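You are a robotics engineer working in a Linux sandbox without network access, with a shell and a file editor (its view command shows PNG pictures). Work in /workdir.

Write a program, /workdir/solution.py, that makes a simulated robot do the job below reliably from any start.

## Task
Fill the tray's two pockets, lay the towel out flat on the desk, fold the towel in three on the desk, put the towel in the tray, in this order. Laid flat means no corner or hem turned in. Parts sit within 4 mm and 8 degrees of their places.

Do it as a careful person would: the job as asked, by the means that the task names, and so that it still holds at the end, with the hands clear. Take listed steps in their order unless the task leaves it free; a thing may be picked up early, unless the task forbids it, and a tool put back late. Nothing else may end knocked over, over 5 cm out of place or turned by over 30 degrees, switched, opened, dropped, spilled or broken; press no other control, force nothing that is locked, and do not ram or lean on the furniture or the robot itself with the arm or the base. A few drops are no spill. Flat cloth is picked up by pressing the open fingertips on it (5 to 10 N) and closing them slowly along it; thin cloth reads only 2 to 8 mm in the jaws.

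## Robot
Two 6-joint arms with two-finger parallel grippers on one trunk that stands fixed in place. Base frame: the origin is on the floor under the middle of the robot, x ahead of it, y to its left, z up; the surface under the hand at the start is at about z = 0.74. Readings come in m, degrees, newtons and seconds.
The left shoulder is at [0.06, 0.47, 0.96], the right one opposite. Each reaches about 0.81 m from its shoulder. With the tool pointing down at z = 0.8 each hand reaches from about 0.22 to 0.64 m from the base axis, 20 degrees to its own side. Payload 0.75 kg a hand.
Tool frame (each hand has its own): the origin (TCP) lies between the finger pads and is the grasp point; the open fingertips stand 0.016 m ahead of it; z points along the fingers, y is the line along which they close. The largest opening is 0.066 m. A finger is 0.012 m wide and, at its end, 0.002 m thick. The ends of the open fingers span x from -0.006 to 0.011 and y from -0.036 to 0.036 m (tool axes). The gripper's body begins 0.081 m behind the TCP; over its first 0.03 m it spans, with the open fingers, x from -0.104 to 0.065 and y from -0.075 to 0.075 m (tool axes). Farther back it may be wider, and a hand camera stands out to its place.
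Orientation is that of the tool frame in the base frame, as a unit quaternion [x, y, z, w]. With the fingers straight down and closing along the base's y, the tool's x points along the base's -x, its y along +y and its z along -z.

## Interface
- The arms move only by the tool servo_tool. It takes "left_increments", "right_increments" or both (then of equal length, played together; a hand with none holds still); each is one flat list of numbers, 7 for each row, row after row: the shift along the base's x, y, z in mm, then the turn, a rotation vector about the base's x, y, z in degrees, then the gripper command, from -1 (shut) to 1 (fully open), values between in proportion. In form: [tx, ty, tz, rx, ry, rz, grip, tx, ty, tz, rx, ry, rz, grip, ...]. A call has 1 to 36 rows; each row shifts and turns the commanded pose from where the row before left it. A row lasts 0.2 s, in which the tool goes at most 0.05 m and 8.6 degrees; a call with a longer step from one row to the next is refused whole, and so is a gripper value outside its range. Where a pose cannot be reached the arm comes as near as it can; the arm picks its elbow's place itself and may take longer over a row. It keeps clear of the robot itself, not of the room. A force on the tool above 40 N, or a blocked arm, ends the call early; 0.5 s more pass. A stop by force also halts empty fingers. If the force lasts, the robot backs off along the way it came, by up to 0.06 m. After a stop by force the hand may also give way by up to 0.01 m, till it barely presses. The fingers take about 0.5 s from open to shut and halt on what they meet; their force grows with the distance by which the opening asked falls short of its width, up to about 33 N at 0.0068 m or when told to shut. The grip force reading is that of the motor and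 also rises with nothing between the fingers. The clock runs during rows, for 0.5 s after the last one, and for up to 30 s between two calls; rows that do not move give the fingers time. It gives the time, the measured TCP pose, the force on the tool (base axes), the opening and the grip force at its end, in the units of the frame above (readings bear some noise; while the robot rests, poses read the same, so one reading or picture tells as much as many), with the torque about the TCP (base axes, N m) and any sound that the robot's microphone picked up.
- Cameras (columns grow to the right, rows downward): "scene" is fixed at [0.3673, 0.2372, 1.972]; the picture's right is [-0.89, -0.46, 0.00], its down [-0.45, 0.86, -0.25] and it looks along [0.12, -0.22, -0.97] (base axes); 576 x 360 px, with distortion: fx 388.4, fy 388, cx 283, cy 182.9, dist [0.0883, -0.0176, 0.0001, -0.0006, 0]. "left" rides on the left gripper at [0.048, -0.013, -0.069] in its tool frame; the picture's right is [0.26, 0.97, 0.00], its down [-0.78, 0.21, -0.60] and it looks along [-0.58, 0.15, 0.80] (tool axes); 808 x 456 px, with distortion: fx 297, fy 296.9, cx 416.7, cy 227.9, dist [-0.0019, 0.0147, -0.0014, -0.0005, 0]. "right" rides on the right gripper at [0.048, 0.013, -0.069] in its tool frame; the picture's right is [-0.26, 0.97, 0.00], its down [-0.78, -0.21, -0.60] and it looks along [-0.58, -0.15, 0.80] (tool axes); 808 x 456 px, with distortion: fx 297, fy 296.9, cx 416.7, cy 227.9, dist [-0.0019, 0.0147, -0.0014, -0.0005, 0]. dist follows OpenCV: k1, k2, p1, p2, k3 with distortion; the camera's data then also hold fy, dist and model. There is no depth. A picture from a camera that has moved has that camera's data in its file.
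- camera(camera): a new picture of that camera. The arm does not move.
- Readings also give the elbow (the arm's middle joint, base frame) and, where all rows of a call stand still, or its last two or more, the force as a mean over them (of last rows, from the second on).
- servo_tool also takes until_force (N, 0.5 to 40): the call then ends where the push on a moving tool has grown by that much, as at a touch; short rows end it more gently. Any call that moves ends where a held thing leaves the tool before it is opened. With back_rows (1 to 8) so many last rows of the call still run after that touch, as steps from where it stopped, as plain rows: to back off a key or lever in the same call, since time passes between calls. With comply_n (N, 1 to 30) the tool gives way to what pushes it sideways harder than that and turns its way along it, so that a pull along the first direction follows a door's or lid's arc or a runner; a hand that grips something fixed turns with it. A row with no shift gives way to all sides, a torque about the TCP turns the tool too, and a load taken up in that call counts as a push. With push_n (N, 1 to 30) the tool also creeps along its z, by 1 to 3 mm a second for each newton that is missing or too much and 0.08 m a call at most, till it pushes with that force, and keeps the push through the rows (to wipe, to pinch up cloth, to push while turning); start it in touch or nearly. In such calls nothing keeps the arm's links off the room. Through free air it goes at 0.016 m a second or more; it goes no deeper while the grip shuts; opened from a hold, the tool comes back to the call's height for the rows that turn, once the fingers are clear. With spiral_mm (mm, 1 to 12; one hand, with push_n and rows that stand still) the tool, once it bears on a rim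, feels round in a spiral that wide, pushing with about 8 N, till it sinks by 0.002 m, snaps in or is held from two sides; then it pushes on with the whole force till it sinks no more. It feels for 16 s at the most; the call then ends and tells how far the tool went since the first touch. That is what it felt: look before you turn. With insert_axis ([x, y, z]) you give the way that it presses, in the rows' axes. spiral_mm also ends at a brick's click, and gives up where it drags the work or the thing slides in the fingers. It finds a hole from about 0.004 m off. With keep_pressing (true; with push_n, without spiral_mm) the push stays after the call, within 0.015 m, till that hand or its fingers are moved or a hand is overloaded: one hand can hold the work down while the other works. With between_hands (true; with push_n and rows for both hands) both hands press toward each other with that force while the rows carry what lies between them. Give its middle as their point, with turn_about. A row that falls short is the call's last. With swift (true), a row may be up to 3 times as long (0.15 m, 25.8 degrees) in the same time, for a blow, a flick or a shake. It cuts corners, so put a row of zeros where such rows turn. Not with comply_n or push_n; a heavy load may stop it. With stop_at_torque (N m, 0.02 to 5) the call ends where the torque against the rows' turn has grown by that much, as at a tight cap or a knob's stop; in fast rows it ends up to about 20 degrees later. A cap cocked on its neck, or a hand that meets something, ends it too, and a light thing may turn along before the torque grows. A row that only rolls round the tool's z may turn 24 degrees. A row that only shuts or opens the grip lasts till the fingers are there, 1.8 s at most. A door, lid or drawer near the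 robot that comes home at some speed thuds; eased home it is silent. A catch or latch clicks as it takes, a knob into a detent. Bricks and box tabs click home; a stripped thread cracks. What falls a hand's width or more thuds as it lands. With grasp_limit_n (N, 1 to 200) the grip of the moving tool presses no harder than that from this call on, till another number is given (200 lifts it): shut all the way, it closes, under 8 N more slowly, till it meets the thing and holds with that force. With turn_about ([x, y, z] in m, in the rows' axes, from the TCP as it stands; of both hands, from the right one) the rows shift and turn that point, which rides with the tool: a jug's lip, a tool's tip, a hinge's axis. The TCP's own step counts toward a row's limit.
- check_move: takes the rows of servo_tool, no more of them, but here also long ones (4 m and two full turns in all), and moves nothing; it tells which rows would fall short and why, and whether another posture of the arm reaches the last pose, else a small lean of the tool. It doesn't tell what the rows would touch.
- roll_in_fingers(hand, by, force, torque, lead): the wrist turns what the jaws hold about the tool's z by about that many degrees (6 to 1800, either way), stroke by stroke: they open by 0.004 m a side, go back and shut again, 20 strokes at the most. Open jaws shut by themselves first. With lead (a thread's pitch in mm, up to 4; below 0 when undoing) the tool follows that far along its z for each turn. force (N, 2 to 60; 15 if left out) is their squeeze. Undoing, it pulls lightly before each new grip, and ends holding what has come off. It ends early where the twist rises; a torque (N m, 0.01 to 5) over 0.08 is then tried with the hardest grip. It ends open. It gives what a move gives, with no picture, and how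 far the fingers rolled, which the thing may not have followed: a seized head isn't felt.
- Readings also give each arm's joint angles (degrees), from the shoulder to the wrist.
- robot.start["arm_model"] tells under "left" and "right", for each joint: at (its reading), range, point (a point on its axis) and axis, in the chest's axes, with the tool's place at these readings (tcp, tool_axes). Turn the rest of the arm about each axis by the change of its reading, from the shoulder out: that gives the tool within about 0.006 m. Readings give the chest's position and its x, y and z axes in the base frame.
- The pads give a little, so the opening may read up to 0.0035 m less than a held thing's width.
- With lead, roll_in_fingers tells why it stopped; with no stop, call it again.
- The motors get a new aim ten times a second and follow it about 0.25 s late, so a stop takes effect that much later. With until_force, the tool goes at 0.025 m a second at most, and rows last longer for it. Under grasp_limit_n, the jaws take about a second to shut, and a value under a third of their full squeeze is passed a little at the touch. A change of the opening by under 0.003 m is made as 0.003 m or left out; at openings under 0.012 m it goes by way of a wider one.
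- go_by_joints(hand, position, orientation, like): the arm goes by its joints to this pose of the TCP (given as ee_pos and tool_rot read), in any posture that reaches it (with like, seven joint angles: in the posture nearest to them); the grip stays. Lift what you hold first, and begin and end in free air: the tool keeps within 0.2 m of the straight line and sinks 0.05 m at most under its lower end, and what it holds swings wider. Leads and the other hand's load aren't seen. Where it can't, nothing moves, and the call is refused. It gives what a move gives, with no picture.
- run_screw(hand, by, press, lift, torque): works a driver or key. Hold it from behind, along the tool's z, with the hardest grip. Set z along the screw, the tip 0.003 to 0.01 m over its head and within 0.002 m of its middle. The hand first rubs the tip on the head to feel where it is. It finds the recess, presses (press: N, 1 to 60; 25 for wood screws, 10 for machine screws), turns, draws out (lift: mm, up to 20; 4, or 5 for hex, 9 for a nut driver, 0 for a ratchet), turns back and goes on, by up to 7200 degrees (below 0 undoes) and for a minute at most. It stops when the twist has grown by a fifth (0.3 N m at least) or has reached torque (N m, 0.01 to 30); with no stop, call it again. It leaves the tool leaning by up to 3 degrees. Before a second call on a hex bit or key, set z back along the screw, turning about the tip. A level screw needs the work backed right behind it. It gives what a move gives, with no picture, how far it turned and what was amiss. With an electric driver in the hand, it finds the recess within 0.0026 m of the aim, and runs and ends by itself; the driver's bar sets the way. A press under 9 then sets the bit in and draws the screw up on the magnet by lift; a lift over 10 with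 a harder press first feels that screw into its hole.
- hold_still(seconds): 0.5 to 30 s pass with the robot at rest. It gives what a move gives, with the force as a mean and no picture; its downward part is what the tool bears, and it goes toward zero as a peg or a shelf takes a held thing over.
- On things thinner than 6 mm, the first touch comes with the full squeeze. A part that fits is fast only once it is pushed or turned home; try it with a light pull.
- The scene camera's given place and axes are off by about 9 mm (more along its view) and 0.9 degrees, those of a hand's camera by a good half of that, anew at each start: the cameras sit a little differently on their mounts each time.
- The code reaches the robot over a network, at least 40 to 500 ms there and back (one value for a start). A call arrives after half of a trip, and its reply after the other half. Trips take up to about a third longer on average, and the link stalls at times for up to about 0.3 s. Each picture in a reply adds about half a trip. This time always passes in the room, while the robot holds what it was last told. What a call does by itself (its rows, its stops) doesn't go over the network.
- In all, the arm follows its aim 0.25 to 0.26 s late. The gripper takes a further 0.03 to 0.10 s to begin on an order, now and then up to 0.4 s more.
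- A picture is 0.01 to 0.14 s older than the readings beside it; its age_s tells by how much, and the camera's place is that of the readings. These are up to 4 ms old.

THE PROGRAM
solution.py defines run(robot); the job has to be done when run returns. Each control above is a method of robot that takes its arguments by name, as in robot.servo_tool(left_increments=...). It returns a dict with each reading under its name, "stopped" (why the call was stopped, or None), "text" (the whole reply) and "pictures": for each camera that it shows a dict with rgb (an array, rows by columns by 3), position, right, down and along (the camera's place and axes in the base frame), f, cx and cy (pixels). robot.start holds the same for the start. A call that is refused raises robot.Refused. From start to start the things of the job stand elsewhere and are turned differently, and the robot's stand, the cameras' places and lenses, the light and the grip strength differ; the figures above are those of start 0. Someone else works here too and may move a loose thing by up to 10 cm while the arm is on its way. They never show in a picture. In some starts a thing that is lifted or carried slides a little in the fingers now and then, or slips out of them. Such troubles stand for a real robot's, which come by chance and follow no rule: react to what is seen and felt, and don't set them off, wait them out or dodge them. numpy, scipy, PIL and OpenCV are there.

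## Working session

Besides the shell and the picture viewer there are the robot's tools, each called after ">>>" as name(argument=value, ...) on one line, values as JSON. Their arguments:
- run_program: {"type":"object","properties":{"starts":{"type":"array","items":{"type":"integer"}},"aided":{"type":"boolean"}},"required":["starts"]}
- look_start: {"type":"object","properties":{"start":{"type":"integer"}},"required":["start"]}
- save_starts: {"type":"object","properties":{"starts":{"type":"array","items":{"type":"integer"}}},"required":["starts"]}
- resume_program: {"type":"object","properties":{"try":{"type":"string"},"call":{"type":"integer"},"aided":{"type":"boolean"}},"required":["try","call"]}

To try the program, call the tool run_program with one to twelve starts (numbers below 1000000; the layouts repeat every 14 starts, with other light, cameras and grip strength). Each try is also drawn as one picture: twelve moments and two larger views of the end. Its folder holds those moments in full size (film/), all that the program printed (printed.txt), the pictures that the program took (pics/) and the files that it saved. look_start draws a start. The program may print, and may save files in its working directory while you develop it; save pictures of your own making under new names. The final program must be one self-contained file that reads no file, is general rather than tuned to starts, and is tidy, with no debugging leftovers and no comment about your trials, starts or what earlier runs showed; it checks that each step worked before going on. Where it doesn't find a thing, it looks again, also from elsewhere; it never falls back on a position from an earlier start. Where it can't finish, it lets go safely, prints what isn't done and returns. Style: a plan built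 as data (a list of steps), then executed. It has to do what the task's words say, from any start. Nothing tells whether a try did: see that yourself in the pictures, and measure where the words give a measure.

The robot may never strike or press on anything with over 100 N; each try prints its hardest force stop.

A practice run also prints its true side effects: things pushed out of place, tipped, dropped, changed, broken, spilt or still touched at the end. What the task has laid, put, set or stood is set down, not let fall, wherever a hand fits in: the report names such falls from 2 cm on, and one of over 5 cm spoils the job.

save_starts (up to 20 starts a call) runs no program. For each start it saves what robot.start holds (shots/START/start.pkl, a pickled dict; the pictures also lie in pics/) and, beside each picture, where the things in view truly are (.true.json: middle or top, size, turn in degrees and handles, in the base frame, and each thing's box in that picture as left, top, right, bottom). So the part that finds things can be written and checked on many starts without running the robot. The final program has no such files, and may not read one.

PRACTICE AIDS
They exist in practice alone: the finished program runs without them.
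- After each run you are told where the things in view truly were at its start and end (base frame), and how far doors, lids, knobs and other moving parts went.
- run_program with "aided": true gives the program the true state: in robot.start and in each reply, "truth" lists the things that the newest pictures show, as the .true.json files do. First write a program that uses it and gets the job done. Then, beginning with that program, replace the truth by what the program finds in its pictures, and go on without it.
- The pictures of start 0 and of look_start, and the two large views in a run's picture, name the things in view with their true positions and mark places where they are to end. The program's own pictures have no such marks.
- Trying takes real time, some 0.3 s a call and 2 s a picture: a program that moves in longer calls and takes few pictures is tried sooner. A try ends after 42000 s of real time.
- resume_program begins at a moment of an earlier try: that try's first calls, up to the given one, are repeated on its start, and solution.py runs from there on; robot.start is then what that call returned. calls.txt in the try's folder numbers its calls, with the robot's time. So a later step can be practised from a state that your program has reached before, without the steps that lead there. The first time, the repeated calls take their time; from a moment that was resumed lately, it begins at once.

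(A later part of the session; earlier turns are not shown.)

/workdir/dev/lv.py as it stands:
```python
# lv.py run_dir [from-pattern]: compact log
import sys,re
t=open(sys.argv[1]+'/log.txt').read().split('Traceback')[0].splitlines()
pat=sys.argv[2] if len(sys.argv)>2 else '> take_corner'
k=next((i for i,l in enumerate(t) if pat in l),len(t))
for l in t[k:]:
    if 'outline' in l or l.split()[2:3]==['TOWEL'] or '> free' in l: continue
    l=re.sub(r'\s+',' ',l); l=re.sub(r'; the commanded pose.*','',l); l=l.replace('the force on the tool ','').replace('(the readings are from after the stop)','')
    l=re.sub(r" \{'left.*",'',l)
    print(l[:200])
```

```bash
cd /workdir && cat dev/src/z_plan.py dev/src/c_towel_sight.py; sed -n 150,330p dev/src/g_towel.py
```

```text
# ---------------------------------------------------------------- the plan

@dataclass
class Step:
    """A piece of the job. Its action raises Trouble unless it worked; the plan then goes back by so many steps."""
    aim: str
    action: callable
    arguments: tuple = ()
    back: int = 0
    tries: int = 6


PLAN = [
    Step('find desk and tray', survey, tries=3),
    Step('bring the jar to the right hand', bring, (JAR,)),
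    Step('set the jar into its pocket', insert, (JAR,), back=1),
    Step('bring the soap to the right hand', bring, (SOAP,)),
    Step('set the soap into its pocket', insert, (SOAP,), back=1),
    Step('take a corner of the towel', take_corner),
    Step('take the opposite corner', take_tail, back=1, tries=8),
    Step('take a neighbouring corner', take_neighbour, back=2, tries=10),
    Step('spread the towel', spread, back=3),
    Step('lay the towel flat', flatten, back=4),
    Step('fold the near third over', fold_near_third, back=1),
    Step('fold the far third over', fold_far_third, back=6),
    Step('see that the towel is folded in three', check_folds, back=7),
    Step('lay the towel into the tray', stow, back=1),
]


def free_hands(rig):
    """Sets down whatever the hands hold, opens them and lifts them clear."""
    shut = [hand for hand, arm in rig.arms.items() if arm.jaw == 0]
    hand = max(shut, key=lambda hand: rig.arms[hand].width, default=None)
    try:
        if hand and rig.arms[hand].width > 0.02:
            pose = rig.arms[hand].pose
            level = RIM_Z if rig.model.over_tray(pose, 0.02) else DESK_Z
            rig.go({hand: moved(pose, z=min(level + 0.04 - pose[2], 0))}, step=0.008, touching=True)
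        elif hand and rig.arms[hand].width > 0.001:
            rig.go({OTHER[hand]: Leg(jaw=OPEN)})
            lay_aside(rig, hand)
    except Halt:
        pass
    for hand, arm in rig.arms.items():
        try:
            rig.go({hand: [Leg(jaw=OPEN), moved(arm.pose, z=max(TRAVEL_Z - arm.pose[2], 0))]}, step=0.02)
        except Halt:
            pass


def run(robot):
    rig = Rig(robot)
    number, failures = 0, [0] * len(PLAN)
    while number < len(PLAN):
        step = PLAN[number]
        try:
            step.action(rig, *step.arguments)
            number += 1
        except Trouble as trouble:
            print(f'Could not {step.aim}: {trouble}.')
            free_hands(rig)
            failures[number] += 1
            if failures[number] == step.tries:
                print('Not done:', '; '.join(step.aim for step in PLAN[number - step.back:]))
                return
            number -= step.back
    rig.park()
    print('Done.')


# ---------------------------------------------------------------- seeing the towel

TOWEL_LENGTH, TOWEL_WIDTH, CLOTH = 0.415, 0.277, 0.006
MAP = Grid((0.13, -0.56), (0.9, 0.56), 0.002)
NEAR, FAR = -1, 1


@dataclass
class Corner:
    """A tip of the outline, the two sides that run from it, and how far it falls short of their crossing."""
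    point: np.ndarray
    inward: np.ndarray
    sides: np.ndarray
    bluntness: float

    @property
    def angle(self):
        return abs(wrap(heading(self.sides[0]) - heading(self.sides[1])))

    @property
    def is_clean(self):
        return abs(self.angle - 90) < 11 and self.bluntness < 0.0105

    def side_toward(self, point):
        return self.sides[np.argmax(self.sides @ (point - self.point))]


class Outline:
    """The towel seen from above, from several views of which the nearest counts most."""

    def __init__(self, model, views, z=DESK_Z + CLOTH / 2):
        self.views, self.z = views, z
        points, votes = MAP.points(z), 0.0
        for view in views:
            vote = np.round(sample(towel_evidence(view) * (1 - view.hidden), view.camera.project(points)))
            weight = (view.camera.place[2] - z) / norm(points - view.camera.place) ** 3
            votes = votes + weight * np.where(vote < 0, -3, vote)
        votes[~model.on_desk(MAP.xy, -0.005)] = -1
        seen = ndimage.binary_opening(votes > 0, np.ones((2, 2)))
        unseen, nearest = ndimage.distance_transform_edt(~seen & (votes >= 0), return_indices=True)
        patches = ndimage.label(seen[tuple(nearest)])[0]
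        self.mask = ndimage.binary_fill_holes(patches == 1 + np.argmax(np.bincount(patches[seen], minlength=2)[1:]))
        self.area = self.mask.sum() * MAP.cell ** 2
        self.rim = np.zeros((0, 2))
        if np.sum(seen & self.mask) > 250:
            cells = max(cv2.findContours(self.mask.astype(np.uint8), cv2.RETR_EXTERNAL, cv2.CHAIN_APPROX_NONE)[0], key=len)
            loop = MAP.low + MAP.cell * ndimage.gaussian_filter1d(cells[:, 0, ::-1].astype(float), 1, axis=0, mode='wrap')
            length = np.r_[0, np.cumsum(norm(np.diff(loop, axis=0)))]
            self.rim = np.transpose([np.interp(np.arange(0, length[-1], MAP.cell), length, values) for values in loop.T])
            self.centre = MAP.xy[self.mask].mean(0)
            self.guesswork = MAP.cell * MAP.value(unseen, self.rim).max()

    @property
    def found(self):
        return len(self.rim) > 0

    def corner(self, merit):
        """The corner at that point of the rim which has the highest merit."""
        rim = np.roll(self.rim, -np.argmax(merit), axis=0)
        runs = np.array([rim.take(sense * np.arange(12, 44), axis=0, mode='wrap') for sense in (1, -1)])
        sides = unit(runs[:, 16:].mean(1) - runs[:, :16].mean(1))
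        normals = sides[:, ::-1] * vec(-1, 1)
        crossing = np.linalg.lstsq(normals, np.sum(normals * runs.mean(1), 1), rcond=None)[0]
        return Corner(rim[0], unit(runs[:, :12].mean((0, 1)) - rim[0]), sides, norm(rim - crossing).min())

    def box(self):
        """The four corners by end (NEAR or FAR) and hand."""
        ahead = toward(wrap(cv2.minAreaRect(self.rim.astype(np.float32))[2], 90))
        return {end: {hand: self.corner(self.rim @ (end * ahead + SIDE[hand] * across(ahead))) for hand in HANDS}
                for end in (NEAR, FAR)}

    def measures(self):
        """The lengths of both sides and of both ends, and how far the rim strays from the box's four lines."""
        box = self.box()
        loop = np.array([box[end][hand].point for end, hand in ((NEAR, 'left'), (FAR, 'left'), (FAR, 'right'), (NEAR, 'right'))])
        edges = np.roll(loop, -1, axis=0) - loop
        offsets = np.sum((self.rim[:, None] - loop) * unit(edges)[:, ::-1] * vec(-1, 1), -1)
        return norm(edges)[::2], norm(edges)[1::2], np.abs(offsets).min(1).max()

    def short_end(self):
        """The middle of the narrow end that lies more to the right and ahead, and the way inward from there."""
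        middle, size, angle = cv2.minAreaRect(self.rim.astype(np.float32))
        along = toward(angle + 90 * (size[1] > size[0]))
        inward = along * np.sign(along @ toward(135))
        return middle - max(size) / 2 * inward, inward

    def is_oblong(self, lengths, widths, strays):
        """Whether it is a straight-sided oblong with measures in the given ranges."""
        length, width, stray = self.measures()
        return stray < strays and all(low < value < high for values, (low, high) in ((length, lengths), (width, widths))
                                      for value in values)

    @property
    def is_flat(self):
        return (self.is_oblong(TOWEL_LENGTH + vec(-0.015, 0.013), TOWEL_WIDTH + vec(-0.0155, 0.012), 0.0115)
                and all(corner.is_clean for end in self.box().values() for corner in end.values()))
    """Draws held cloth along one line of poses for each hand, then rests for some rows."""
    ways = {hand: [rig.arms[hand].pose] for hand in lines}
    for goals in zip(*lines.values()):
        goals = {hand: rig.arms[hand].reaching(goal) for hand, goal in zip(lines, goals)}
        count = int(np.ceil(max(norm(goals[hand][:3] - way[-1][:3]) for hand, way in ways.items()) / step + 1e-6))
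        for hand, way in ways.items():
            way += [rig.arms[hand].reaching(pose) for pose in np.linspace(way[-1], goals[hand], count + 1)[1:]]
    rig.go({hand: way[1:] + [Leg(rows=rest)] * bool(rest) for hand, way in ways.items()}, step=step + 0.001)


def facing(hand, point, tilt=(0.0, 0.0)):
    """The pose of a hand that faces the other one; it leans in, so that their bodies keep apart."""
    return leaning(point, FACING[hand], 15) + vec(0, 0, 0, 0, *tilt)


def abreast(way, span):
    """The lines of both hands for a way of the point between them, given by x, z and the fingers' tilt toward x."""
    return {hand: [facing(hand, (x, SIDE[hand] * span / 2, z), (tilt, 0)) for x, z, tilt in way] for hand in HANDS}


def span_of(rig):
    return norm(rig.arms['left'].tool[0] - rig.arms['right'].tool[0])


# ---------------------------------------------------------------- opening the towel

TRAILS = {'left': (-0.08, 0.35), 'right': (0.09, -0.19)}
TRAIL_HEIGHTS = ((0.0, 1.235), (0.52, 1.135), (0.86, 0.96), (1.0, 0.79))
SLACK_DIAGONAL, SLACK_WIDTH = 0.385, 0.225


def hanging_x(rig):
    """How near to the robot the towel can hang and still be over the desk."""
    return max(rig.model.desk[0, 0] + 0.03, 0.25)


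def trail_line(rig, hand):
    return vec(hanging_x(rig) + 0.02, TRAILS[hand][0]), vec(0.66, TRAILS[hand][1])


def trail(rig, hand, heights):
    """Hangs the towel from one hand and lands it on a slant, so that its lowest corner is dragged out behind."""
    top, end = trail_line(rig, hand)
    start = rig.arms[hand].pose
    rise = [(*(start[:2] + share * (top - start[:2])), max(z, start[2])) for share, z in ((0.3, 1.1), (0.7, 1.28), (1.0, 1.28))]
    draw(rig, {hand: [outward(hand, point) for point in rise]}, rest=4)
    draw(rig, {hand: [outward(hand, (*(top + share * (end - top)), z)) for share, z in heights]})


def drop(rig, hands):
    """Lets go of cloth that is held just above the desk."""
    rig.go({hand: [Leg(jaw=0.045, rows=2), moved(rig.arms[hand].pose, *(-0.002 * rig.arms[hand].pose[4:]), 0.07)] for hand in hands})


def lay_aside(rig, hand):
    rig.park([OTHER[hand]])
    trail(rig, hand, TRAIL_HEIGHTS)
    rig.let_go_at = rig.arms[hand].pose[:2]
    drop(rig, [hand])


def haul(rig, outline):
    """Takes the towel just anywhere and trails it, which opens it and brings a corner within reach."""
    depth = ndimage.distance_transform_edt(outline.mask) * MAP.cell
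    core = MAP.xy[depth >= min(0.035, depth.max())]
    hand = 'left' if outline.centre[1] > -0.05 else 'right'
    point = outline.centre if rig.model.over_tray(outline.centre) else core[np.argmin(norm(core - SHOULDER[hand][:2]))]
    rig.searches['haul'] += 1
    bearing = bearing_of(hand, point)
    pinch = pinch_at(rig.arms[hand], point, [(bearing + 45 * (rig.searches['haul'] % 3 - 1), 0), (bearing, 20)], DESK_Z + 0.02)
    if pinch is None:
        raise Trouble('the towel is out of reach')
    rig.park([OTHER[hand]])
    rig.travel({hand: moved(pinch.pose, z=0.06)}, OPEN)
    press(rig, {hand: pinch})
    if shut_on_cloth(rig, {hand: pinch}):
        lay_aside(rig, hand)


def take_corner(rig):
    """The left hand takes the tip that stands out farthest, if need be after hauling the towel nearer."""
    def choose(outline, deeper):
        origin = outline.centre if rig.let_go_at is None else rig.let_go_at
        corner = outline.corner(norm(outline.rim - origin) - 0.03 * norm(outline.rim - SHOULDER['left'][:2]))
        pinches = (tip_pinch(rig.arms['left'], corner, deeper + more) for more in (0, 0.012, 0.024))
        return {'left': next(filter(None, pinches), None)}

    for _ in range(4):
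        outline = overview(rig)
        is_stack = outline.is_oblong((0.1, 0.33), (0.1, 0.33), 0.02) or rig.model.over_tray(outline.centre)
        if not is_stack and choose(outline, 0.0)['left'] is not None:
            try:
                grasp(rig, choose, overview, outline)
                return
            except Trouble:
                outline = overview(rig)
        haul(rig, outline)
    raise Trouble('no corner of the towel comes within reach')


def peek(hand, point):
    """A way to look at one spot with a free hand while the other holds the towel."""
    def look(rig):
        back = point - 0.06 * toward(bearing_of(hand, point))
        rig.travel({hand: rig.arms[hand].reaching(outward(hand, (*back, 0.98), -8))}, OPEN)
        return Outline(rig.model, [rig.look(hand), rig.look('scene')])
    return look


def take_tail(rig):
    """The right hand takes the corner that trails farthest behind the left one."""
    def choose(outline, deeper):
        return {'right': tip_pinch(rig.arms['right'], outline.corner(outline.rim @ behind), deeper)}

    top, end = trail_line(rig, 'left')
    behind = unit(top - end)
    rig.park(['right'])
    trail(rig, 'left', TRAIL_HEIGHTS[:-1])
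    grasp(rig, choose, peek('right', top - 0.16 * behind))


def take_neighbour(rig):
    """Lays the slack diagonal down; the right hand then changes to the corner next to the left one's."""
    x, span = hanging_x(rig) + 0.02, min(span_of(rig) + 0.04, SLACK_DIAGONAL)

    def lines(*way):
        return {hand: [outward(hand, (x + ahead, SIDE[hand] * span / 2 - 0.055, z), 5) for ahead, z in way] for hand in HANDS}

    lifts = {'left': 0.15, 'right': 0.27}
    draw(rig, {hand: [moved(rig.arms[hand].pose, z=lifts[hand]), *line] for hand, line in lines((0, 1.15)).items()}, rest=5)
    draw(rig, lines((0, 1.08), (0.13, 1.015), (0.22, 0.92), (0.29, 0.815)))
    held = rig.arms['left'].pose
    rig.go({'left': rig.arms['left'].reaching(vec(*held[:4], 0, -25))})
    drop(rig, ['right'])

    def choose(outline, deeper):
        corner = outline.corner(outline.rim @ toward(155))
        fits = 0.14 < norm(corner.point - held[:2]) < 0.3 and 55 < corner.angle < 130
        return {'right': tip_pinch(rig.arms['right'], corner, deeper + 0.005) if fits else None}

    grasp(rig, choose, peek('right', vec(x + 0.13, 0.04)))


def stretch(rig):
    """Draws the hands apart until the hem between them is nearly straight, or until it holds them back."""
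    for _ in range(7):
        asked = rig.arms['left'].pose[1] - rig.arms['right'].pose[1]
        if asked > SLACK_WIDTH - 0.002 or asked - span_of(rig) > 0.011:
            break
        more = min(0.014, SLACK_WIDTH - asked) / 2
        rig.go({hand: Leg(moved(arm.pose, y=SIDE[hand] * more), rows=2) for hand, arm in rig.arms.items()}, touching=True)
    return min(asked, span_of(rig))


def lay_away(rig, span):
    """Hangs the towel by the held hem and lays it down from near to far, so that its free corners come to lie near."""
    x = hanging_x(rig)
    lines = abreast([(0.38, 1.19, 5), (x, 1.19, 0)], span)
    draw(rig, {hand: [moved(rig.arms[hand].pose, z=0.15), *line] for hand, line in lines.items()}, rest=4)
    span = stretch(rig)
    draw(rig, abreast([(x + 0.02, 1.16, 0), (x + 0.14, 1.1, 5), (x + 0.25, 0.98, 5), (x + 0.35, 0.86, 10), (0.66, 0.79, 10)], span))
    drop(rig, HANDS)


def lay_toward(rig, span, x):
    """Hangs the towel by the held hem, lays it down from far to near until the hands are at x, and sweeps the hem out."""
    draw(rig, abreast([(rig.arms['left'].pose[0], 0.95, 0), (0.55, 1.16, 0), (0.697, 1.14, 0)], span), rest=4)
    draw(rig, abreast([(0.645, 1.11, 0), (x + 0.205, 1.0, 0), (x + 0.065, 0.84, -10), (x, HELD_LOW_Z + 0.001, -20)], span))
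    release(rig, {hand: vec(-1, 0.25 * SIDE[hand]) for hand in HANDS})


def spread(rig):
    lay_away(rig, min(span_of(rig), SLACK_WIDTH))


def lies_ready(rig, outline):
    """Whether the towel lies flat on the desk, square before the robot and within reach."""
    left, right = (corner.point for corner in outline.box()[NEAR].values())
    x, y = (left + right) / 2
    return (outline.is_flat and too_near(outline) < 0.016 and np.all(rig.model.on_desk([left, right], -0.006))
            and x < 0.35 and abs(y) < 0.04 and abs(left[0] - right[0]) < 0.03)
```

```bash
cd /workdir && ls runs | tail -5 && grep -n "limit = " solution.py && sed -n 70,152p dev/src/g_towel.py
```

```text
015_start53
015_start54
015_start55
015_start56
016_start50
1959:class D: limit = 650; calls = []; views = []; truth = []; t = 0.0; depth = 0; rig = None; reading = None; stack = []
def overview(rig, z=DESK_Z + CLOTH / 2):
    """Looks down on the towel from both sides, and again from elsewhere until its whole rim has been seen."""
    places = [rig.towel.centre] if rig.towel.found else []
    for place in places + [vec(0.45, 0.0), vec(0.5, 0.3), vec(0.3, 0.0), vec(0.45, -0.3)]:
        x, y = np.clip(place, (0.3, -0.3), (0.45, 0.3))
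        rig.travel({hand: arm.reaching(leaning((x, SIDE[hand] * max(SIDE[hand] * y + 0.2, 0.08), 1.05), FACING[hand], 8))
                    for hand, arm in rig.arms.items()}, OPEN)
        rig.towel = Outline(rig.model, [rig.look(name) for name in (*HANDS, 'scene')], z)
        if rig.towel.found and rig.towel.guesswork < 0.012:
            break
    if not rig.towel.found:
        raise Trouble('the towel is not to be seen')
    return rig.towel


def release(rig, sweeps):
    """Opens the jaws a little and sweeps the gathered cloth out flat, each hand in its own direction."""
    ways = {}
    for hand, direction in sweeps.items():
        pose = rig.arms[hand].pose
        ways[hand] = [Leg(jaw=0.03, rows=2), Leg(moved(pose, *(0.03 * direction), 0.003), rows=3),
                      Leg(moved(pose, *(0.04 * direction), 0.06), rows=2)]
    rig.go(ways)


def press(rig, pinches):
    """Sets the open fingertips on the cloth, and lowers them further until they press firmly."""
    rig.bear({hand: [Leg(moved(pinch.pose, z=0.045), pinch.opening), Leg(moved(pinch.pose, z=0.014), rows=2),
                     Leg(pinch.pose, rows=3), Leg()] for hand, pinch in pinches.items()})
    if any(norm(rig.arms[hand].tool[0][:2] - pinch.pose[:2]) > 0.02 for hand, pinch in pinches.items()):
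        raise Trouble('a hand does not get to the towel')
    for _ in range(5):
        depths = {}
        for hand in pinches:
            pose, force = rig.arms[hand].pose, rig.arms[hand].force[2]
            wanted = (FIRM_PRESS - force) * ARM_GIVE * norm(pose[:2] - SHOULDER[hand][:2]) ** 2
            depths[hand] = min(wanted, pose[2] + axes_of(pose)[2] @ FINGERTIP - DEEPEST_Z)
        if max(depths.values()) < 0.001:
            break
        rig.bear({hand: Leg(moved(rig.arms[hand].pose, z=-depth), rows=2) for hand, depth in depths.items() if depth > 0})


def shut_on_cloth(rig, pinches):
    """Shuts the pressed jaws slowly and lifts them a little; unless all hold a fold, puts it down again."""
    shut = {hand: moved(rig.arms[hand].pose, *pinch.slide) for hand, pinch in pinches.items()}
    try:
        rig.go({hand: [Leg(pose, 0.0, rows=7), Leg(rows=2), Leg(moved(pose, z=0.045), rows=3)] for hand, pose in shut.items()})
        if all(rig.arms[hand].width > LEAST_CLOTH for hand in pinches):
            rig.let_go_at = None
            return True
    except Halt:
        pass
    rig.go({hand: Leg(moved(pose, z=0.016), rows=2) for hand, pose in shut.items()})
    release(rig, {hand: -unit(pinch.slide) for hand, pinch in pinches.items()})
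    return False


def grasp(rig, choose, look, outline=None):
    """Takes the cloth by the pinches that choose finds on an outline, once a close look has borne them out."""
    deeper = 0.0
    for _ in range(4):
        outline = outline or look(rig)
        first = choose(outline, deeper) if outline.found else {None: None}
        if None in first.values():
            raise Trouble('the towel offers no hold where one is needed')
        rig.travel({hand: rig.arms[hand].reaching(moved(pinch.pose, *(-0.035 * toward(pinch.pose[3])), 0.082))
                    for hand, pinch in first.items()}, OPEN)
        closer = Outline(rig.model, outline.views + [rig.look(hand) for hand in first], outline.z)
        pinches, outline = choose(closer, deeper) if closer.found else {None: None}, None
        if None in pinches.values() or any(norm(pinches[hand].pose[:2] - first[hand].pose[:2]) > 0.03 for hand in first):
            continue
        press(rig, pinches)
        if shut_on_cloth(rig, pinches):
            rig.towel = closer
            return pinches
        deeper += 0.01
    raise Trouble('the fingers get no hold of the towel')


def draw(rig, lines, step=0.045, rest=0):
    """Draws held cloth along one line of poses for each hand, then rests for some rows."""
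    ways = {hand: [rig.arms[hand].pose] for hand in lines}
    for goals in zip(*lines.values()):
```

>>> run_program(starts=[57,58,59,60,61,62,63,64,65,66,67,68], aided=true)

```text
start 57: the program ran to its end; ended at 651 s after 293 calls; force stops 0; side effects: none; picture: runs/017_start57/film.png
truly, at the start (base frame, m): bath salts jar middle [0.286, 0.282, 0.773], turned -143.0 degrees; wrapped soap middle [0.426, 0.446, 0.765], turned 98.0 degrees; towel middle [0.536, 0.324, 0.759], its own corners [[0.538, 0.388, 0.743], [0.437, 0.311, 0.743], [0.636, 0.196, 0.743], [0.548, 0.436, 0.765]], 30% lying open; desk top [0.499, 0.01, 0.74], turned -90.0 degrees; tray top [0.478, -0.335, 0.745], turned -90.0 degrees; gift tray middle [0.445, -0.335, 0.757], turned -90.0 degrees
truly, at the end (base frame, m): bath salts jar middle [0.285, -0.285, 0.778], turned -175.0 degrees; towel middle [0.508, -0.026, 0.752], its own corners [[0.68, 0.073, 0.756], [0.709, -0.108, 0.746], [0.398, -0.134, 0.743], [0.394, -0.031, 0.743]], 53% lying open; desk top [0.499, 0.01, 0.74], turned -90.0 degrees; gift tray middle [0.445, -0.335, 0.757], turned -90.0 degrees

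start 58: the program ran to its end; ended at 653 s after 316 calls; force stops 0; side effects: gt towel is still touched; picture: runs/017_start58/film.png
truly, at the start (base frame, m): bath salts jar middle [0.344, 0.301, 0.773], turned 113.0 degrees; wrapped soap middle [0.343, 0.421, 0.765], turned -51.0 degrees; towel middle [0.55, 0.367, 0.759], its own corners [[0.528, 0.442, 0.743], [0.452, 0.323, 0.743], [0.695, 0.299, 0.743], [0.498, 0.439, 0.76]], 31% lying open; desk top [0.499, 0.01, 0.74], turned -90.0 degrees; tray top [0.478, -0.335, 0.745], turned -90.0 degrees; gift tray middle [0.445, -0.335, 0.757], turned -90.0 degrees
truly, at the end (base frame, m): bath salts jar middle [0.284, -0.288, 0.778], turned 73.0 degrees; wrapped soap middle [0.283, -0.374, 0.77], turned -90.0 degrees; towel middle [0.515, 0.248, 0.753], its own corners [[0.523, 0.095, 0.76], [0.347, 0.096, 0.796], [0.521, 0.255, 0.748], [0.657, 0.437, 0.743]], 44% lying open; desk top [0.499, 0.01, 0.74], turned -90.0 degrees; tray top [0.478, -0.335, 0.745], turned -90.0 degrees; gift tray middle [0.445, -0.335, 0.757], turned -90.0 degrees

start 59: the program ran to its end; ended at 652 s after 304 calls; force stops 0; side effects: gt towel is still touched; picture: runs/017_start59/film.png
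truly, at the start (base frame, m): bath salts jar middle [0.403, 0.402, 0.773], turned -59.0 degrees; wrapped soap middle [0.3, 0.389, 0.765], turned -1.0 degrees; towel middle [0.549, 0.274, 0.759], its own corners [[0.556, 0.348, 0.743], [0.448, 0.266, 0.743], [0.645, 0.129, 0.743], [0.597, 0.386, 0.757]], 33% lying open; desk top [0.499, 0.01, 0.74], turned -90.0 degrees; tray top [0.478, -0.335, 0.745], turned -90.0 degrees; gift tray middle [0.445, -0.335, 0.757], turned -90.0 degrees
truly, at the end (base frame, m): bath salts jar middle [0.284, -0.288, 0.778], turned -117.0 degrees; wrapped soap middle [0.284, -0.373, 0.77], turned -90.0 degrees; towel middle [0.513, 0.199, 0.752], its own corners [[0.613, 0.319, 0.743], [0.635, 0.387, 0.743], [0.451, 0.172, 0.743], [0.327, 0.05, 0.748]], 45% lying open; desk top [0.499, 0.01, 0.74], turned -90.0 degrees; gift tray middle [0.445, -0.335, 0.757], turned -90.0 degrees

start 60: the program ran to its end; ended at 650 s after 317 calls; force stops 0; side effects: gt towel is still touched; picture: runs/017_start60/film.png
truly, at the start (base frame, m): bath salts jar middle [0.334, 0.278, 0.773], turned 91.0 degrees; wrapped soap middle [0.284, 0.439, 0.765], turned 98.0 degrees; towel middle [0.552, 0.306, 0.76], its own corners [[0.52, 0.36, 0.743], [0.475, 0.242, 0.743], [0.687, 0.297, 0.743], [0.484, 0.371, 0.745]], 27% lying open; desk top [0.499, 0.01, 0.74], turned -90.0 degrees; tray top [0.478, -0.335, 0.745], turned -90.0 degrees; gift tray middle [0.445, -0.335, 0.757], turned -90.0 degrees
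truly, at the end (base frame, m): bath salts jar middle [0.285, -0.287, 0.778], turned 54.0 degrees; wrapped soap middle [0.284, -0.374, 0.77], turned 90.0 degrees; towel middle [0.509, 0.253, 0.793], its own corners [[0.603, 0.289, 0.951], [0.585, 0.259, 0.755], [0.38, 0.076, 0.757], [0.575, 0.154, 0.743]], 31% lying open; desk top [0.499, 0.01, 0.74], turned -90.0 degrees; tray top [0.478, -0.335, 0.745], turned -90.0 degrees

start 61: the program ran to its end; ended at 653 s after 311 calls; force stops 0; side effects: gt towel is still touched; picture: runs/017_start61/film.png
truly, at the start (base frame, m): bath salts jar middle [0.365, 0.287, 0.773], turned -162.0 degrees; wrapped soap middle [0.285, 0.41, 0.765], turned 167.0 degrees; towel middle [0.555, 0.273, 0.758], its own corners [[0.51, 0.347, 0.743], [0.471, 0.211, 0.743], [0.709, 0.23, 0.743], [0.507, 0.385, 0.756]], 32% lying open; desk top [0.499, 0.01, 0.74], turned -90.0 degrees; tray top [0.478, -0.335, 0.745], turned -90.0 degrees; gift tray middle [0.445, -0.335, 0.757], turned -90.0 degrees
truly, at the end (base frame, m): bath salts jar middle [0.284, -0.286, 0.778], turned 158.0 degrees; wrapped soap middle [0.283, -0.373, 0.77], turned 90.0 degrees; towel middle [0.618, 0.264, 0.825], its own corners [[0.608, 0.167, 0.746], [0.569, 0.243, 0.75], [0.553, 0.325, 0.947], [0.611, 0.251, 0.748]], 14% lying open; desk top [0.499, 0.01, 0.74], turned -90.0 degrees; tray top [0.478, -0.335, 0.745], turned -90.0 degrees; gift tray middle [0.445, -0.335, 0.757], turned -90.0 degrees

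start 62: the program ran to its end; ended at 658 s after 275 calls; force stops 0; side effects: gt towel is still touched; picture: runs/017_start62/film.png
truly, at the start (base frame, m): bath salts jar middle [0.374, 0.338, 0.773], turned -149.0 degrees; wrapped soap middle [0.351, 0.402, 0.765], turned 5.0 degrees; towel middle [0.549, 0.338, 0.759], its own corners [[0.559, 0.406, 0.743], [0.448, 0.333, 0.743], [0.635, 0.191, 0.743], [0.592, 0.44, 0.753]], 32% lying open; desk top [0.499, 0.01, 0.74], turned -90.0 degrees; tray top [0.478, -0.335, 0.745], turned -90.0 degrees; gift tray middle [0.445, -0.335, 0.757], turned -90.0 degrees
truly, at the end (base frame, m): bath salts jar middle [0.284, -0.286, 0.778], turned -170.0 degrees; wrapped soap middle [0.284, -0.373, 0.77], turned -90.0 degrees; towel middle [0.6, 0.239, 0.759], its own corners [[0.535, 0.213, 0.743], [0.584, 0.075, 0.755], [0.602, 0.331, 0.743], [0.597, 0.379, 0.756]], 32% lying open; desk top [0.499, 0.01, 0.74], turned -90.0 degrees; tray top [0.478, -0.335, 0.745], turned -90.0 degrees; gift tray middle [0.445, -0.335, 0.757], turned -90.0 degrees

start 63: the program ran to its end; ended at 652 s after 344 calls; force stops 0; side effects: gt towel is still touched; picture: runs/017_start63/film.png
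truly, at the start (base frame, m): bath salts jar middle [0.226, 0.287, 0.773], turned -133.0 degrees; wrapped soap middle [0.308, 0.324, 0.765], turned -34.0 degrees; towel middle [0.487, 0.305, 0.76], its own corners [[0.51, 0.372, 0.743], [0.387, 0.316, 0.743], [0.574, 0.177, 0.743], [0.484, 0.396, 0.76]], 29% lying open; desk top [0.449, 0.01, 0.74], turned -90.0 degrees; tray top [0.428, -0.335, 0.745], turned -90.0 degrees; gift tray middle [0.395, -0.335, 0.757], turned -90.0 degrees
truly, at the end (base frame, m): bath salts jar middle [0.235, -0.287, 0.778], turned -175.0 degrees; wrapped soap middle [0.234, -0.374, 0.77], turned -90.0 degrees; towel middle [0.669, -0.191, 0.774], its own corners [[0.662, -0.154, 0.756], [0.699, -0.144, 0.784], [0.574, -0.168, 0.795], [0.597, -0.125, 0.75]], 16% lying open; desk top [0.449, 0.01, 0.74], turned -90.0 degrees; tray top [0.428, -0.335, 0.745], turned -90.0 degrees; gift tray middle [0.395, -0.335, 0.757], turned -90.0 degrees

start 64: the program ran to its end; ended at 654 s after 313 calls; force stops 0; side effects: none; picture: runs/017_start64/film.png
truly, at the start (base frame, m): bath salts jar middle [0.268, 0.32, 0.773], turned 138.0 degrees; wrapped soap middle [0.344, 0.433, 0.765], turned 58.0 degrees; towel middle [0.458, 0.356, 0.758], its own corners [[0.379, 0.374, 0.743], [0.361, 0.32, 0.744], [0.596, 0.259, 0.743], [0.465, 0.484, 0.743]], 33% lying open; desk top [0.449, 0.01, 0.74], turned -90.0 degrees; tray top [0.428, -0.335, 0.745], turned -90.0 degrees; gift tray middle [0.395, -0.335, 0.757], turned -90.0 degrees
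truly, at the end (base frame, m): bath salts jar middle [0.234, -0.286, 0.778], turned 102.0 degrees; wrapped soap middle [0.234, -0.373, 0.77], turned -90.0 degrees; towel middle [0.533, 0.276, 0.754], its own corners [[0.635, 0.273, 0.743], [0.614, 0.308, 0.776], [0.394, 0.223, 0.749], [0.423, 0.093, 0.758]], 37% lying open; desk top [0.449, 0.01, 0.74], turned -90.0 degrees; tray top [0.428, -0.335, 0.745], turned -90.0 degrees; gift tray middle [0.395, -0.335, 0.757], turned -90.0 degrees

start 65: the program ran to its end; ended at 652 s after 286 calls; force stops 0; side effects: gt towel is still touched; picture: runs/017_start65/film.png
truly, at the start (base frame, m): bath salts jar middle [0.301, 0.316, 0.773], turned -104.0 degrees; wrapped soap middle [0.394, 0.422, 0.765], turned 32.0 degrees; towel middle [0.533, 0.283, 0.76], its own corners [[0.529, 0.35, 0.743], [0.438, 0.253, 0.743], [0.641, 0.15, 0.743], [0.583, 0.395, 0.754]], 30% lying open; desk top [0.499, 0.01, 0.74], turned -90.0 degrees; tray top [0.478, -0.335, 0.745], turned -90.0 degrees; gift tray middle [0.445, -0.335, 0.757], turned -90.0 degrees
truly, at the end (base frame, m): bath salts jar middle [0.285, -0.287, 0.778], turned -174.0 degrees; wrapped soap middle [0.283, -0.374, 0.77], turned -90.0 degrees; towel middle [0.528, -0.053, 0.76], its own corners [[0.588, -0.278, 0.792], [0.443, -0.141, 0.743], [0.577, 0.128, 0.818], [0.479, -0.046, 0.744]], 34% lying open; desk top [0.499, 0.01, 0.74], turned -90.0 degrees; tray top [0.478, -0.335, 0.745], turned -90.0 degrees; gift tray middle [0.445, -0.335, 0.757], turned -90.0 degrees

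start 66: the program ran to its end; ended at 653 s after 311 calls; force stops 0; side effects: gt towel is still touched; picture: runs/017_start66/film.png
truly, at the start (base frame, m): bath salts jar middle [0.319, 0.304, 0.773], turned -172.0 degrees; wrapped soap middle [0.308, 0.41, 0.765], turned 52.0 degrees; towel middle [0.553, 0.315, 0.76], its own corners [[0.515, 0.391, 0.743], [0.467, 0.261, 0.743], [0.699, 0.277, 0.744], [0.489, 0.382, 0.757]], 29% lying open; desk top [0.499, 0.01, 0.74], turned -90.0 degrees; tray top [0.478, -0.335, 0.745], turned -90.0 degrees; gift tray middle [0.445, -0.335, 0.757], turned -90.0 degrees
truly, at the end (base frame, m): bath salts jar middle [0.284, -0.287, 0.778], turned 151.0 degrees; wrapped soap middle [0.284, -0.373, 0.77], turned -90.0 degrees; towel middle [0.571, -0.005, 0.759], its own corners [[0.656, 0.161, 0.745], [0.642, -0.081, 0.749], [0.348, -0.041, 0.792], [0.544, 0.081, 0.743]], 35% lying open; desk top [0.499, 0.01, 0.74], turned -90.0 degrees; tray top [0.478, -0.335, 0.745], turned -90.0 degrees; gift tray middle [0.445, -0.335, 0.757], turned -90.0 degrees

start 67: the program ran to its end; ended at 654 s after 320 calls; force stops 0; side effects: gt towel is still touched; picture: runs/017_start67/film.png
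truly, at the start (base frame, m): bath salts jar middle [0.365, 0.293, 0.773], turned -128.0 degrees; wrapped soap middle [0.313, 0.433, 0.765], turned -126.0 degrees; towel middle [0.551, 0.338, 0.759], its own corners [[0.571, 0.421, 0.743], [0.452, 0.333, 0.743], [0.64, 0.188, 0.743], [0.602, 0.444, 0.758]], 34% lying open; desk top [0.499, 0.01, 0.74], turned -90.0 degrees; tray top [0.478, -0.335, 0.745], turned -90.0 degrees; gift tray middle [0.445, -0.335, 0.757], turned -90.0 degrees
truly, at the end (base frame, m): bath salts jar middle [0.284, -0.286, 0.778], turned -168.0 degrees; wrapped soap middle [0.284, -0.373, 0.77], turned 90.0 degrees; towel middle [0.623, 0.282, 0.761], its own corners [[0.639, 0.349, 0.776], [0.593, 0.292, 0.777], [0.602, 0.168, 0.744], [0.588, 0.236, 0.743]], 29% lying open; desk top [0.499, 0.01, 0.74], turned -90.0 degrees; tray top [0.478, -0.335, 0.745], turned -90.0 degrees; gift tray middle [0.445, -0.335, 0.757], turned -90.0 degrees

start 68: the program ran to its end; ended at 651 s after 274 calls; force stops 0; side effects: gt towel is still touched; picture: runs/017_start68/film.png
truly, at the start (base frame, m): bath salts jar middle [0.39, 0.45, 0.773], turned 153.0 degrees; wrapped soap middle [0.309, 0.41, 0.765], turned 48.0 degrees; towel middle [0.478, 0.272, 0.758], its own corners [[0.472, 0.342, 0.743], [0.384, 0.241, 0.743], [0.595, 0.148, 0.743], [0.504, 0.384, 0.76]], 32% lying open; desk top [0.499, 0.01, 0.74], turned -90.0 degrees; tray top [0.478, -0.335, 0.745], turned -90.0 degrees; gift tray middle [0.445, -0.335, 0.757], turned -90.0 degrees
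truly, at the end (base frame, m): wrapped soap middle [0.284, -0.373, 0.77], turned -90.0 degrees; towel middle [0.542, 0.224, 0.795], its own corners [[0.573, 0.296, 0.957], [0.507, 0.206, 0.78], [0.442, 0.082, 0.743], [0.548, 0.187, 0.743]], 27% lying open; desk top [0.499, 0.01, 0.74], turned -90.0 degrees; tray top [0.478, -0.335, 0.745], turned -90.0 degrees; gift tray middle [0.445, -0.335, 0.757], turned -90.0 degrees
```

```bash
cd /workdir && for s in 57 58 59 60 61 62 63 64 65 66 67 68; do echo "== $s"; grep -E "Could not|> take_corner|> flatten|> fold|> stow|UNLOCK|STOPPED|SHORT" runs/017_start$s/log.txt | cut -c1-130 | sed -e 's/Could not //' | awk '{printf "%s | ", $0} END {print ""}' | sed -e 's/  */ /g' | cut -c1-1500; done
```

```text
== 57
 145.0 #89 > take_corner | 206.0 #117 take a neighbouring corner: the towel offers no hold where one is needed. | 224.4 #124 > take_corner | 257.5 #138 take the opposite corner: the towel offers no hold where one is needed. | 280.5 #145 > take_corner | 314.4 #161 take the opposite corner: the towel offers no hold where one is needed. | 332.6 #168 > take_corner | 367.4 #182 take the opposite corner: the towel offers no hold where one is needed. | 390.3 #189 > take_corner | 425.7 #204 take the opposite corner: the towel offers no hold where one is needed. | 443.6 #211 > take_corner | 478.9 #227 take the opposite corner: the towel offers no hold where one is needed. | 497.3 #234 > take_corner | 540.5 #249 take the opposite corner: the towel offers no hold where one is needed. | 558.8 #256 > take_corner | 648.5 #292 > flatten | 
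== 58
 137.3 #89 > take_corner | 197.6 #117 take a neighbouring corner: the towel offers no hold where one is needed. | 215.6 #124 > take_corner | 252.6 #139 take the opposite corner: the towel offers no hold where one is needed. | 270.5 #146 > take_corner | 286.6 #155 STOPPED stopped in row 5 (left hand): the held thing left the tool; the commanded pose is now the measured one | 330.4 #172 take the opposite corner: the towel offers no hold where one is needed. | 348.2 #179 > take_corner | 388.4 #194 take the opposite corner: the towel offers no hold where one is needed. | 406.6 #201 > take_corner | 464.4 #229 take a neighbouring corner: the towel offers no hold where one is needed. | 482.1 #236 > take_corner | 540.3 #264 take a neighbouring corner: the towel offers no hold where one is needed. | 558.3 #271 > take_corner | 619.2 #299 take a neighbouring corner: the towel offers no hold where one is needed. | 636.8 #306 > take_corner | 
== 59
 173.3 #99 > take_corner | 268.3 #137 > flatten | 294.9 #153 lay the towel flat: the towel offers no hold where one is needed. | 299.1 #155 > take_corner | 363.4 #183 take a neighbouring corner: the towel offers no hold where one is needed. | 383.4 #190 > take_corner | 452.0 #219 take a neighbouring corner: the towel offers no hold where one is needed. | 472.4 #226 > take_corner | 534.7 #255 take a neighbouring corner: the towel offers no hold where one is needed. | 554.7 #262 > take_corner | 618.8 #290 take a neighbouring corner: the towel offers no hold where one is needed. | 638.8 #297 > take_corner | 
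== 60
 142.8 #91 > take_corner | 204.7 #119 take a neighbouring corner: the towel offers no hold where one is needed. | 222.8 #126 > take_corner | 278.9 #154 take a neighbouring corner: the towel offers no hold where one is needed. | 297.2 #161 > take_corner | 331.4 #176 take the opposite corner: the towel offers no hold where one is needed. | 349.3 #183 > take_corner | 382.3 #198 take the opposite corner: the towel offers no hold where one is needed. | 400.2 #205 > take_corner | 438.1 #220 take the opposite corner: the towel offers no hold where one is needed. | 456.1 #227 > take_corner | 515.8 #256 take a neighbouring corner: the towel offers no hold where one is needed. | 533.7 #263 > take_corner | 588.7 #291 take a neighbouring corner: the towel offers no hold where one is needed. | 606.8 #298 > take_corner | 
== 61
 156.3 #90 > take_corner | 253.8 #129 > flatten | 309.4 #159 > fold_near_third | 333.0 #173 > fold_far_third | 353.1 #185 > stow | 409.0 #208 lay the towel into the tray: the towel does not lie neatly within the tray. | 418.6 #214 see that the towel is folded in three: the folds are askew. | 422.6 #216 > take_corner | 443.9 #229 STOPPED stopped in row 4 (right hand): the held thing left the tool; the commanded pose is now the measured one | 553.1 #274 take a corner of the towel: no corner of the towel comes within reach. | 555.7 #276 > take_corner | 597.9 #291 take the opposite corner: the towel offers no hold where one is needed. | 617.4 #298 > take_corner | 
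== 62
 179.4 #103 > take_corner | 256.6 #131 take a neighbouring corner: the towel offers no hold where one is needed. | 276.9 #138 > take_corner | 313.7 #152 take the opposite corner: the towel offers no hold where one is needed. | 338.6 #159 > take_corner | 376.6 #174 take the opposite corner: the towel offers no hold where one is needed. | 401.4 #181 > take_corner | 436.2 #196 take the opposite corner: the towel offers no hold where one is needed. | 456.4 #203 > take_corner | 492.4 #217 take the opposite corner: the towel offers no hold where one is needed. | 512.2 #224 > take_corner | 557.9 #239 take the opposite corner: the towel offers no hold where one is needed. | 578.2 #246 > take_corner | 614.3 #260 take the opposite corner: the towel offers no hold where one is needed. | 634.5 #267 > take_corner | 
== 63
 141.8 #90 > take_corner | 226.6 #129 > flatten | 300.8 #173 > fold_near_third | 320.3 #186 > fold_far_third | 338.2 #198 > stow | 388.9 #221 lay the towel into the tray: the towel does not lie neatly within the tray. | 397.7 #227 > stow | 431.7 #240 lay the towel into the tray: the folded towel does not hang from the hand. | 454.1 #251 see that the towel is folded in three: the folds are askew. | 457.3 #253 > take_corner | 592.9 #314 take a corner of the towel: no corner of the towel comes within reach. | 595.2 #316 > take_corner | 
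== 64
 149.6 #93 > take_corner | 207.3 #121 take a neighbouring corner: the towel offers no hold where one is needed. | 225.4 #128 > take_corner | 256.7 #143 take the opposite corner: the towel offers no hold where one is needed. | 274.8 #150 > take_corner | 307.5 #164 take the opposite corner: the towel offers no hold where one is needed. | 326.1 #171 > take_corner | 385.7 #199 take a neighbouring corner: the towel offers no hold where one is needed. | 404.0 #206 > take_corner | 464.5 #234 take a neighbouring corner: the towel offers no hold where one is needed. | 482.9 #241 > take_corner | 517.4 #256 take the opposite corner: the towel offers no hold where one is needed. | 535.6 #263 > take_corner | 572.7 #279 take the opposite corner: the towel offers no hold where one is needed. | 590.6 #286 > take_corner | 627.9 #301 take the opposite corner: the towel offers no hold where one is needed. | 646.1 #308 > take_corner | 
== 65
 172.6 #95 > take_corner | 208.8 #110 take the opposite corner: the towel offers no hold where one is needed. | 228.8 #117 > take_corner | 265.7 #133 take the opposite corner: the towel offers no hold where one is needed. | 286.2 #140 > take_corner | 330.3 #156 take the opposite corner: the towel offers no hold where one is needed. | 350.6 #163 > take_corner | 388.4 #178 take the opposite corner: the towel offers no hold where one is needed. | 408.9 #185 > take_corner | 474.3 #213 take a neighbouring corner: the towel offers no hold where one is needed. | 494.8 #220 > take_corner | 560.5 #248 take a neighbouring corner: the towel offers no hold where one is needed. | 581.1 #255 > take_corner | 645.5 #284 take a neighbouring corner: the towel offers no hold where one is needed. | 
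== 66
 155.8 #93 > take_corner | 215.4 #121 take a neighbouring corner: the towel offers no hold where one is needed. | 234.4 #128 > take_corner | 273.8 #143 take the opposite corner: the towel offers no hold where one is needed. | 292.5 #150 > take_corner | 357.6 #178 take a neighbouring corner: the towel offers no hold where one is needed. | 376.9 #185 > take_corner | 436.1 #213 take a neighbouring corner: the towel offers no hold where one is needed. | 454.9 #220 > take_corner | 516.7 #249 take a neighbouring corner: the towel offers no hold where one is needed. | 535.6 #256 > take_corner | 627.5 #295 > flatten | 630.0 #299 lay the towel flat: the towel does not lie flat. | 633.8 #301 > take_corner | 
== 67
 144.1 #93 > take_corner | 200.1 #121 take a neighbouring corner: the towel offers no hold where one is needed. | 217.8 #128 > take_corner | 252.3 #144 take the opposite corner: the towel offers no hold where one is needed. | 270.0 #151 > take_corner | 330.1 #179 take a neighbouring corner: the towel offers no hold where one is needed. | 347.9 #186 > take_corner | 405.0 #214 take a neighbouring corner: the towel offers no hold where one is needed. | 422.8 #221 > take_corner | 458.0 #236 take the opposite corner: the towel offers no hold where one is needed. | 476.0 #243 > take_corner | 532.7 #271 take a neighbouring corner: the towel offers no hold where one is needed. | 550.5 #278 > take_corner | 584.8 #293 take the opposite corner: the towel offers no hold where one is needed. | 607.4 #300 > take_corner | 640.5 #316 take the opposite corner: the towel offers no hold where one is needed. | 
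== 68
 176.9 #93 > take_corner | 212.4 #108 take the opposite corner: the towel offers no hold where one is needed. | 232.6 #115 > take_corner | 273.6 #129 take the opposite corner: the towel offers no hold where one is needed. | 293.5 #136 > take_corner | 332.5 #151 take the opposite corner: the towel offers no hold where one is needed. | 352.4 #158 > take_corner | 416.2 #186 take a neighbouring corner: the towel offers no hold where one is needed. | 436.5 #193 > take_corner | 473.4 #208 take the opposite corner: the towel offers no hold where one is needed. | 493.2 #215 > take_corner | 527.7 #230 take the opposite corner: the towel offers no hold where one is needed. | 547.6 #237 > take_corner | 584.9 #251 take the opposite corner: the towel offers no hold where one is needed. | 609.7 #258 > take_corner | 
```

```bash
cd /workdir && cat dev/pairs.py && python3 dev/pairs.py 017 57 58 59 60
```

```text
# pairs.py run starts...: last take_corner picture, last take_tail picture, first take_neighbour picture, first flatten picture of each attempt
import sys,glob,cv2,numpy as np,os,itertools
run=sys.argv[1]; rows=[]
def load(f,s):
    im=cv2.imread(f)[20:330,130:500]; im=im[::-1,::-1].copy(); im=cv2.resize(im,None,fx=0.75,fy=0.75,interpolation=cv2.INTER_AREA)
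    cv2.putText(im,s+' '+os.path.basename(f)[1:-4].replace('take_',''),(3,14),0,0.5,(0,255,255),1); return im
for s in sys.argv[2:]:
    fs=sorted(glob.glob(f'/workdir/runs/{run}_start{s}/o*.png'))
    gs=[(k,list(g)) for k,g in itertools.groupby(fs,lambda f:os.path.basename(f)[5:-4])]
    for i,(k,g) in enumerate(gs):
        if k=='take_neighbour':
            r=[load(gs[i-2][1][-1],s),load(gs[i-1][1][-1],s),load(g[0],s)]
            r.append(load(gs[i+1][1][0],s) if i+1<len(gs) and gs[i+1][0]=='flatten' else r[0]*0); rows.append(np.hstack(r))
if len(rows)%2: rows.append(rows[0]*0)
cv2.imwrite('/workdir/dev/v.png',np.vstack([np.hstack(rows[i:i+2]) for i in range(0,len(rows),2)]))
```

```bash
cd /workdir && python3 dev/lv.py runs/017_start57 '> take_corner' | cut -c1-260 | head -90; cat dev/om.py | head -30; python3 dev/om.py runs/017_start57 6
```

```text
 145.0 #89 > take_corner 
 157.8 #97 pressed left [ 0.622 0.226 0.753 -47.217 6.792 -7.339] deeper 4.0 miss [1. 2.2 6.8] F [2.0, 0.3, 7.9]
 166.3 #98 shut True left w 4.4 span 0.428
 166.3 #98 > take_tail 
 189.0 #108 pressed right [ 0.346 0.12 0.753 79.677 3.584 19.676] deeper 4.0 miss [-0.4 4.9 11. ] F [-5.5, -11.0, 9.5]
 192.5 #109 shut True right w 8.0 span 0.361
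 192.5 #109 > take_neighbour 
 197.3 #111 held at
 206.0 #117 Could not take a neighbouring corner: the towel offers no hold where one is needed.
 207.6 #118 > lay_aside left
 224.4 #124 > take_corner 
 236.4 #131 pressed left [ 0.368 0.096 0.756 15.132 0. 0. ] deeper 0.0 miss [-2.4 1.6 4.5] F [-5.3, 6.6, 13.8]
 240.0 #132 shut True left w 6.7 span 0.314
 240.0 #132 > take_tail 
 257.5 #138 Could not take the opposite corner: the towel offers no hold where one is needed.
 259.2 #139 > lay_aside left
 280.5 #145 > take_corner 
 292.9 #154 pressed left [ 0.517 0.125 0.752 -117.616 0. 0. ] deeper 3.9 miss [0.1 0.1 8.8] F [-8.7, 6.5, 11.7]
 296.4 #155 shut True left w 8.2 span 0.336
 296.4 #155 > take_tail 
 314.4 #161 Could not take the opposite corner: the towel offers no hold where one is needed.
 316.1 #162 > lay_aside left
 332.6 #168 > take_corner 
 345.2 #175 pressed left [ 0.457 0.194 0.756 42.743 0. 0. ] deeper 0.0 miss [ 1. -0.1 5.9] F [-5.1, 3.9, 12.8]
 349.2 #176 shut True left w 7.2 span 0.366
 349.2 #176 > take_tail 
 367.4 #182 Could not take the opposite corner: the towel offers no hold where one is needed.
 369.0 #183 > lay_aside left
 390.3 #189 > take_corner 
 404.4 #197 pressed left [ 0.543 0.22 0.752 53.039 0. 0. ] deeper 4.0 miss [0.5 0.4 6.9] F [-8.8, 4.2, 11.1]
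 408.4 #198 shut True left w 9.9 span 0.404
 408.4 #198 > take_tail 
 425.7 #204 Could not take the opposite corner: the towel offers no hold where one is needed.
 427.3 #205 > lay_aside left
 443.6 #211 > take_corner 
 456.4 #220 pressed left [ 0.495 0.139 0.752 -125.688 0. 0. ] deeper 3.6 miss [1.7 0.6 9.8] F [-5.5, 4.9, 12.9]
 460.8 #221 shut True left w 3.8 span 0.341
 460.8 #221 > take_tail 
 478.9 #227 Could not take the opposite corner: the towel offers no hold where one is needed.
 480.6 #228 > lay_aside left
 497.3 #234 > take_corner 
 513.4 #242 pressed left [ 0.506 0.11 0.752 50.387 0. 0. ] deeper 4.0 miss [-1.5 0.5 5.3] F [-2.4, 2.6, 10.4]
 522.2 #243 shut True left w 8.0 span 0.324
 522.2 #243 > take_tail 
 540.5 #249 Could not take the opposite corner: the towel offers no hold where one is needed.
 542.2 #250 > lay_aside left
 558.8 #256 > take_corner 
 571.8 #264 pressed left [ 0.521 0.077 0.753 10.086 11.815 2.102] deeper 3.5 miss [2.5 1.7 6.3] F [-4.8, 4.8, 8.3]
 575.3 #265 shut True left w 6.1 span 0.311
 575.3 #265 > take_tail 
 598.5 #275 pressed right [ 0.407 0.047 0.753 41.147 7.53 6.58 ] deeper 3.2 miss [1.4 1.2 6.1] F [-7.6, -11.5, 8.7]
 607.0 #276 shut True right w 4.4 span 0.366
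 607.0 #276 > take_neighbour 
 611.9 #278 held at
 627.6 #288 pressed right [ 0.427 0.04 0.753 14.087 13.579 3.408] deeper 3.5 miss [5.3 1.5 8.2] F [-4.2, -6.5, 9.1]
 637.3 #289 shut True right w 5.3 span 0.166
 637.3 #289 > spread 
 637.3 #289 > lay_away 0.166
 643.0 #290 < stretch = 0.155 asked 0.166 F [ 1. 2.9 -1. ] [4.9 2.1 6.4] w 4.6 4.9 [0.0s]
 648.5 #292 > flatten 
 650.8 #293 
# om.py run_dir [cols] [first] [last]: montage of top-down pictures
import sys,glob,cv2,numpy as np,os
d=sys.argv[1]; cols=int(sys.argv[2]) if len(sys.argv)>2 else 5
fs=sorted(glob.glob(d+'/o*.png'))
if len(sys.argv)>3: fs=[f for f in fs if int(sys.argv[3])<=int(os.path.basename(f)[1:4])<=int(sys.argv[4])]
ims=[]
for f in fs:
    im=cv2.imread(f)[:350,110:520]; im=im[::-1,::-1].copy()   # robot's view: far is up, left is left
    cv2.putText(im,os.path.basename(f)[1:-4],(3,14),0,0.5,(0,255,255),1); ims.append(im)
while len(ims)%cols: ims.append(ims[0]*0)
cv2.imwrite('/workdir/dev/v.png',np.vstack([np.hstack(ims[i:i+cols]) for i in range(0,len(ims),cols)]))
```

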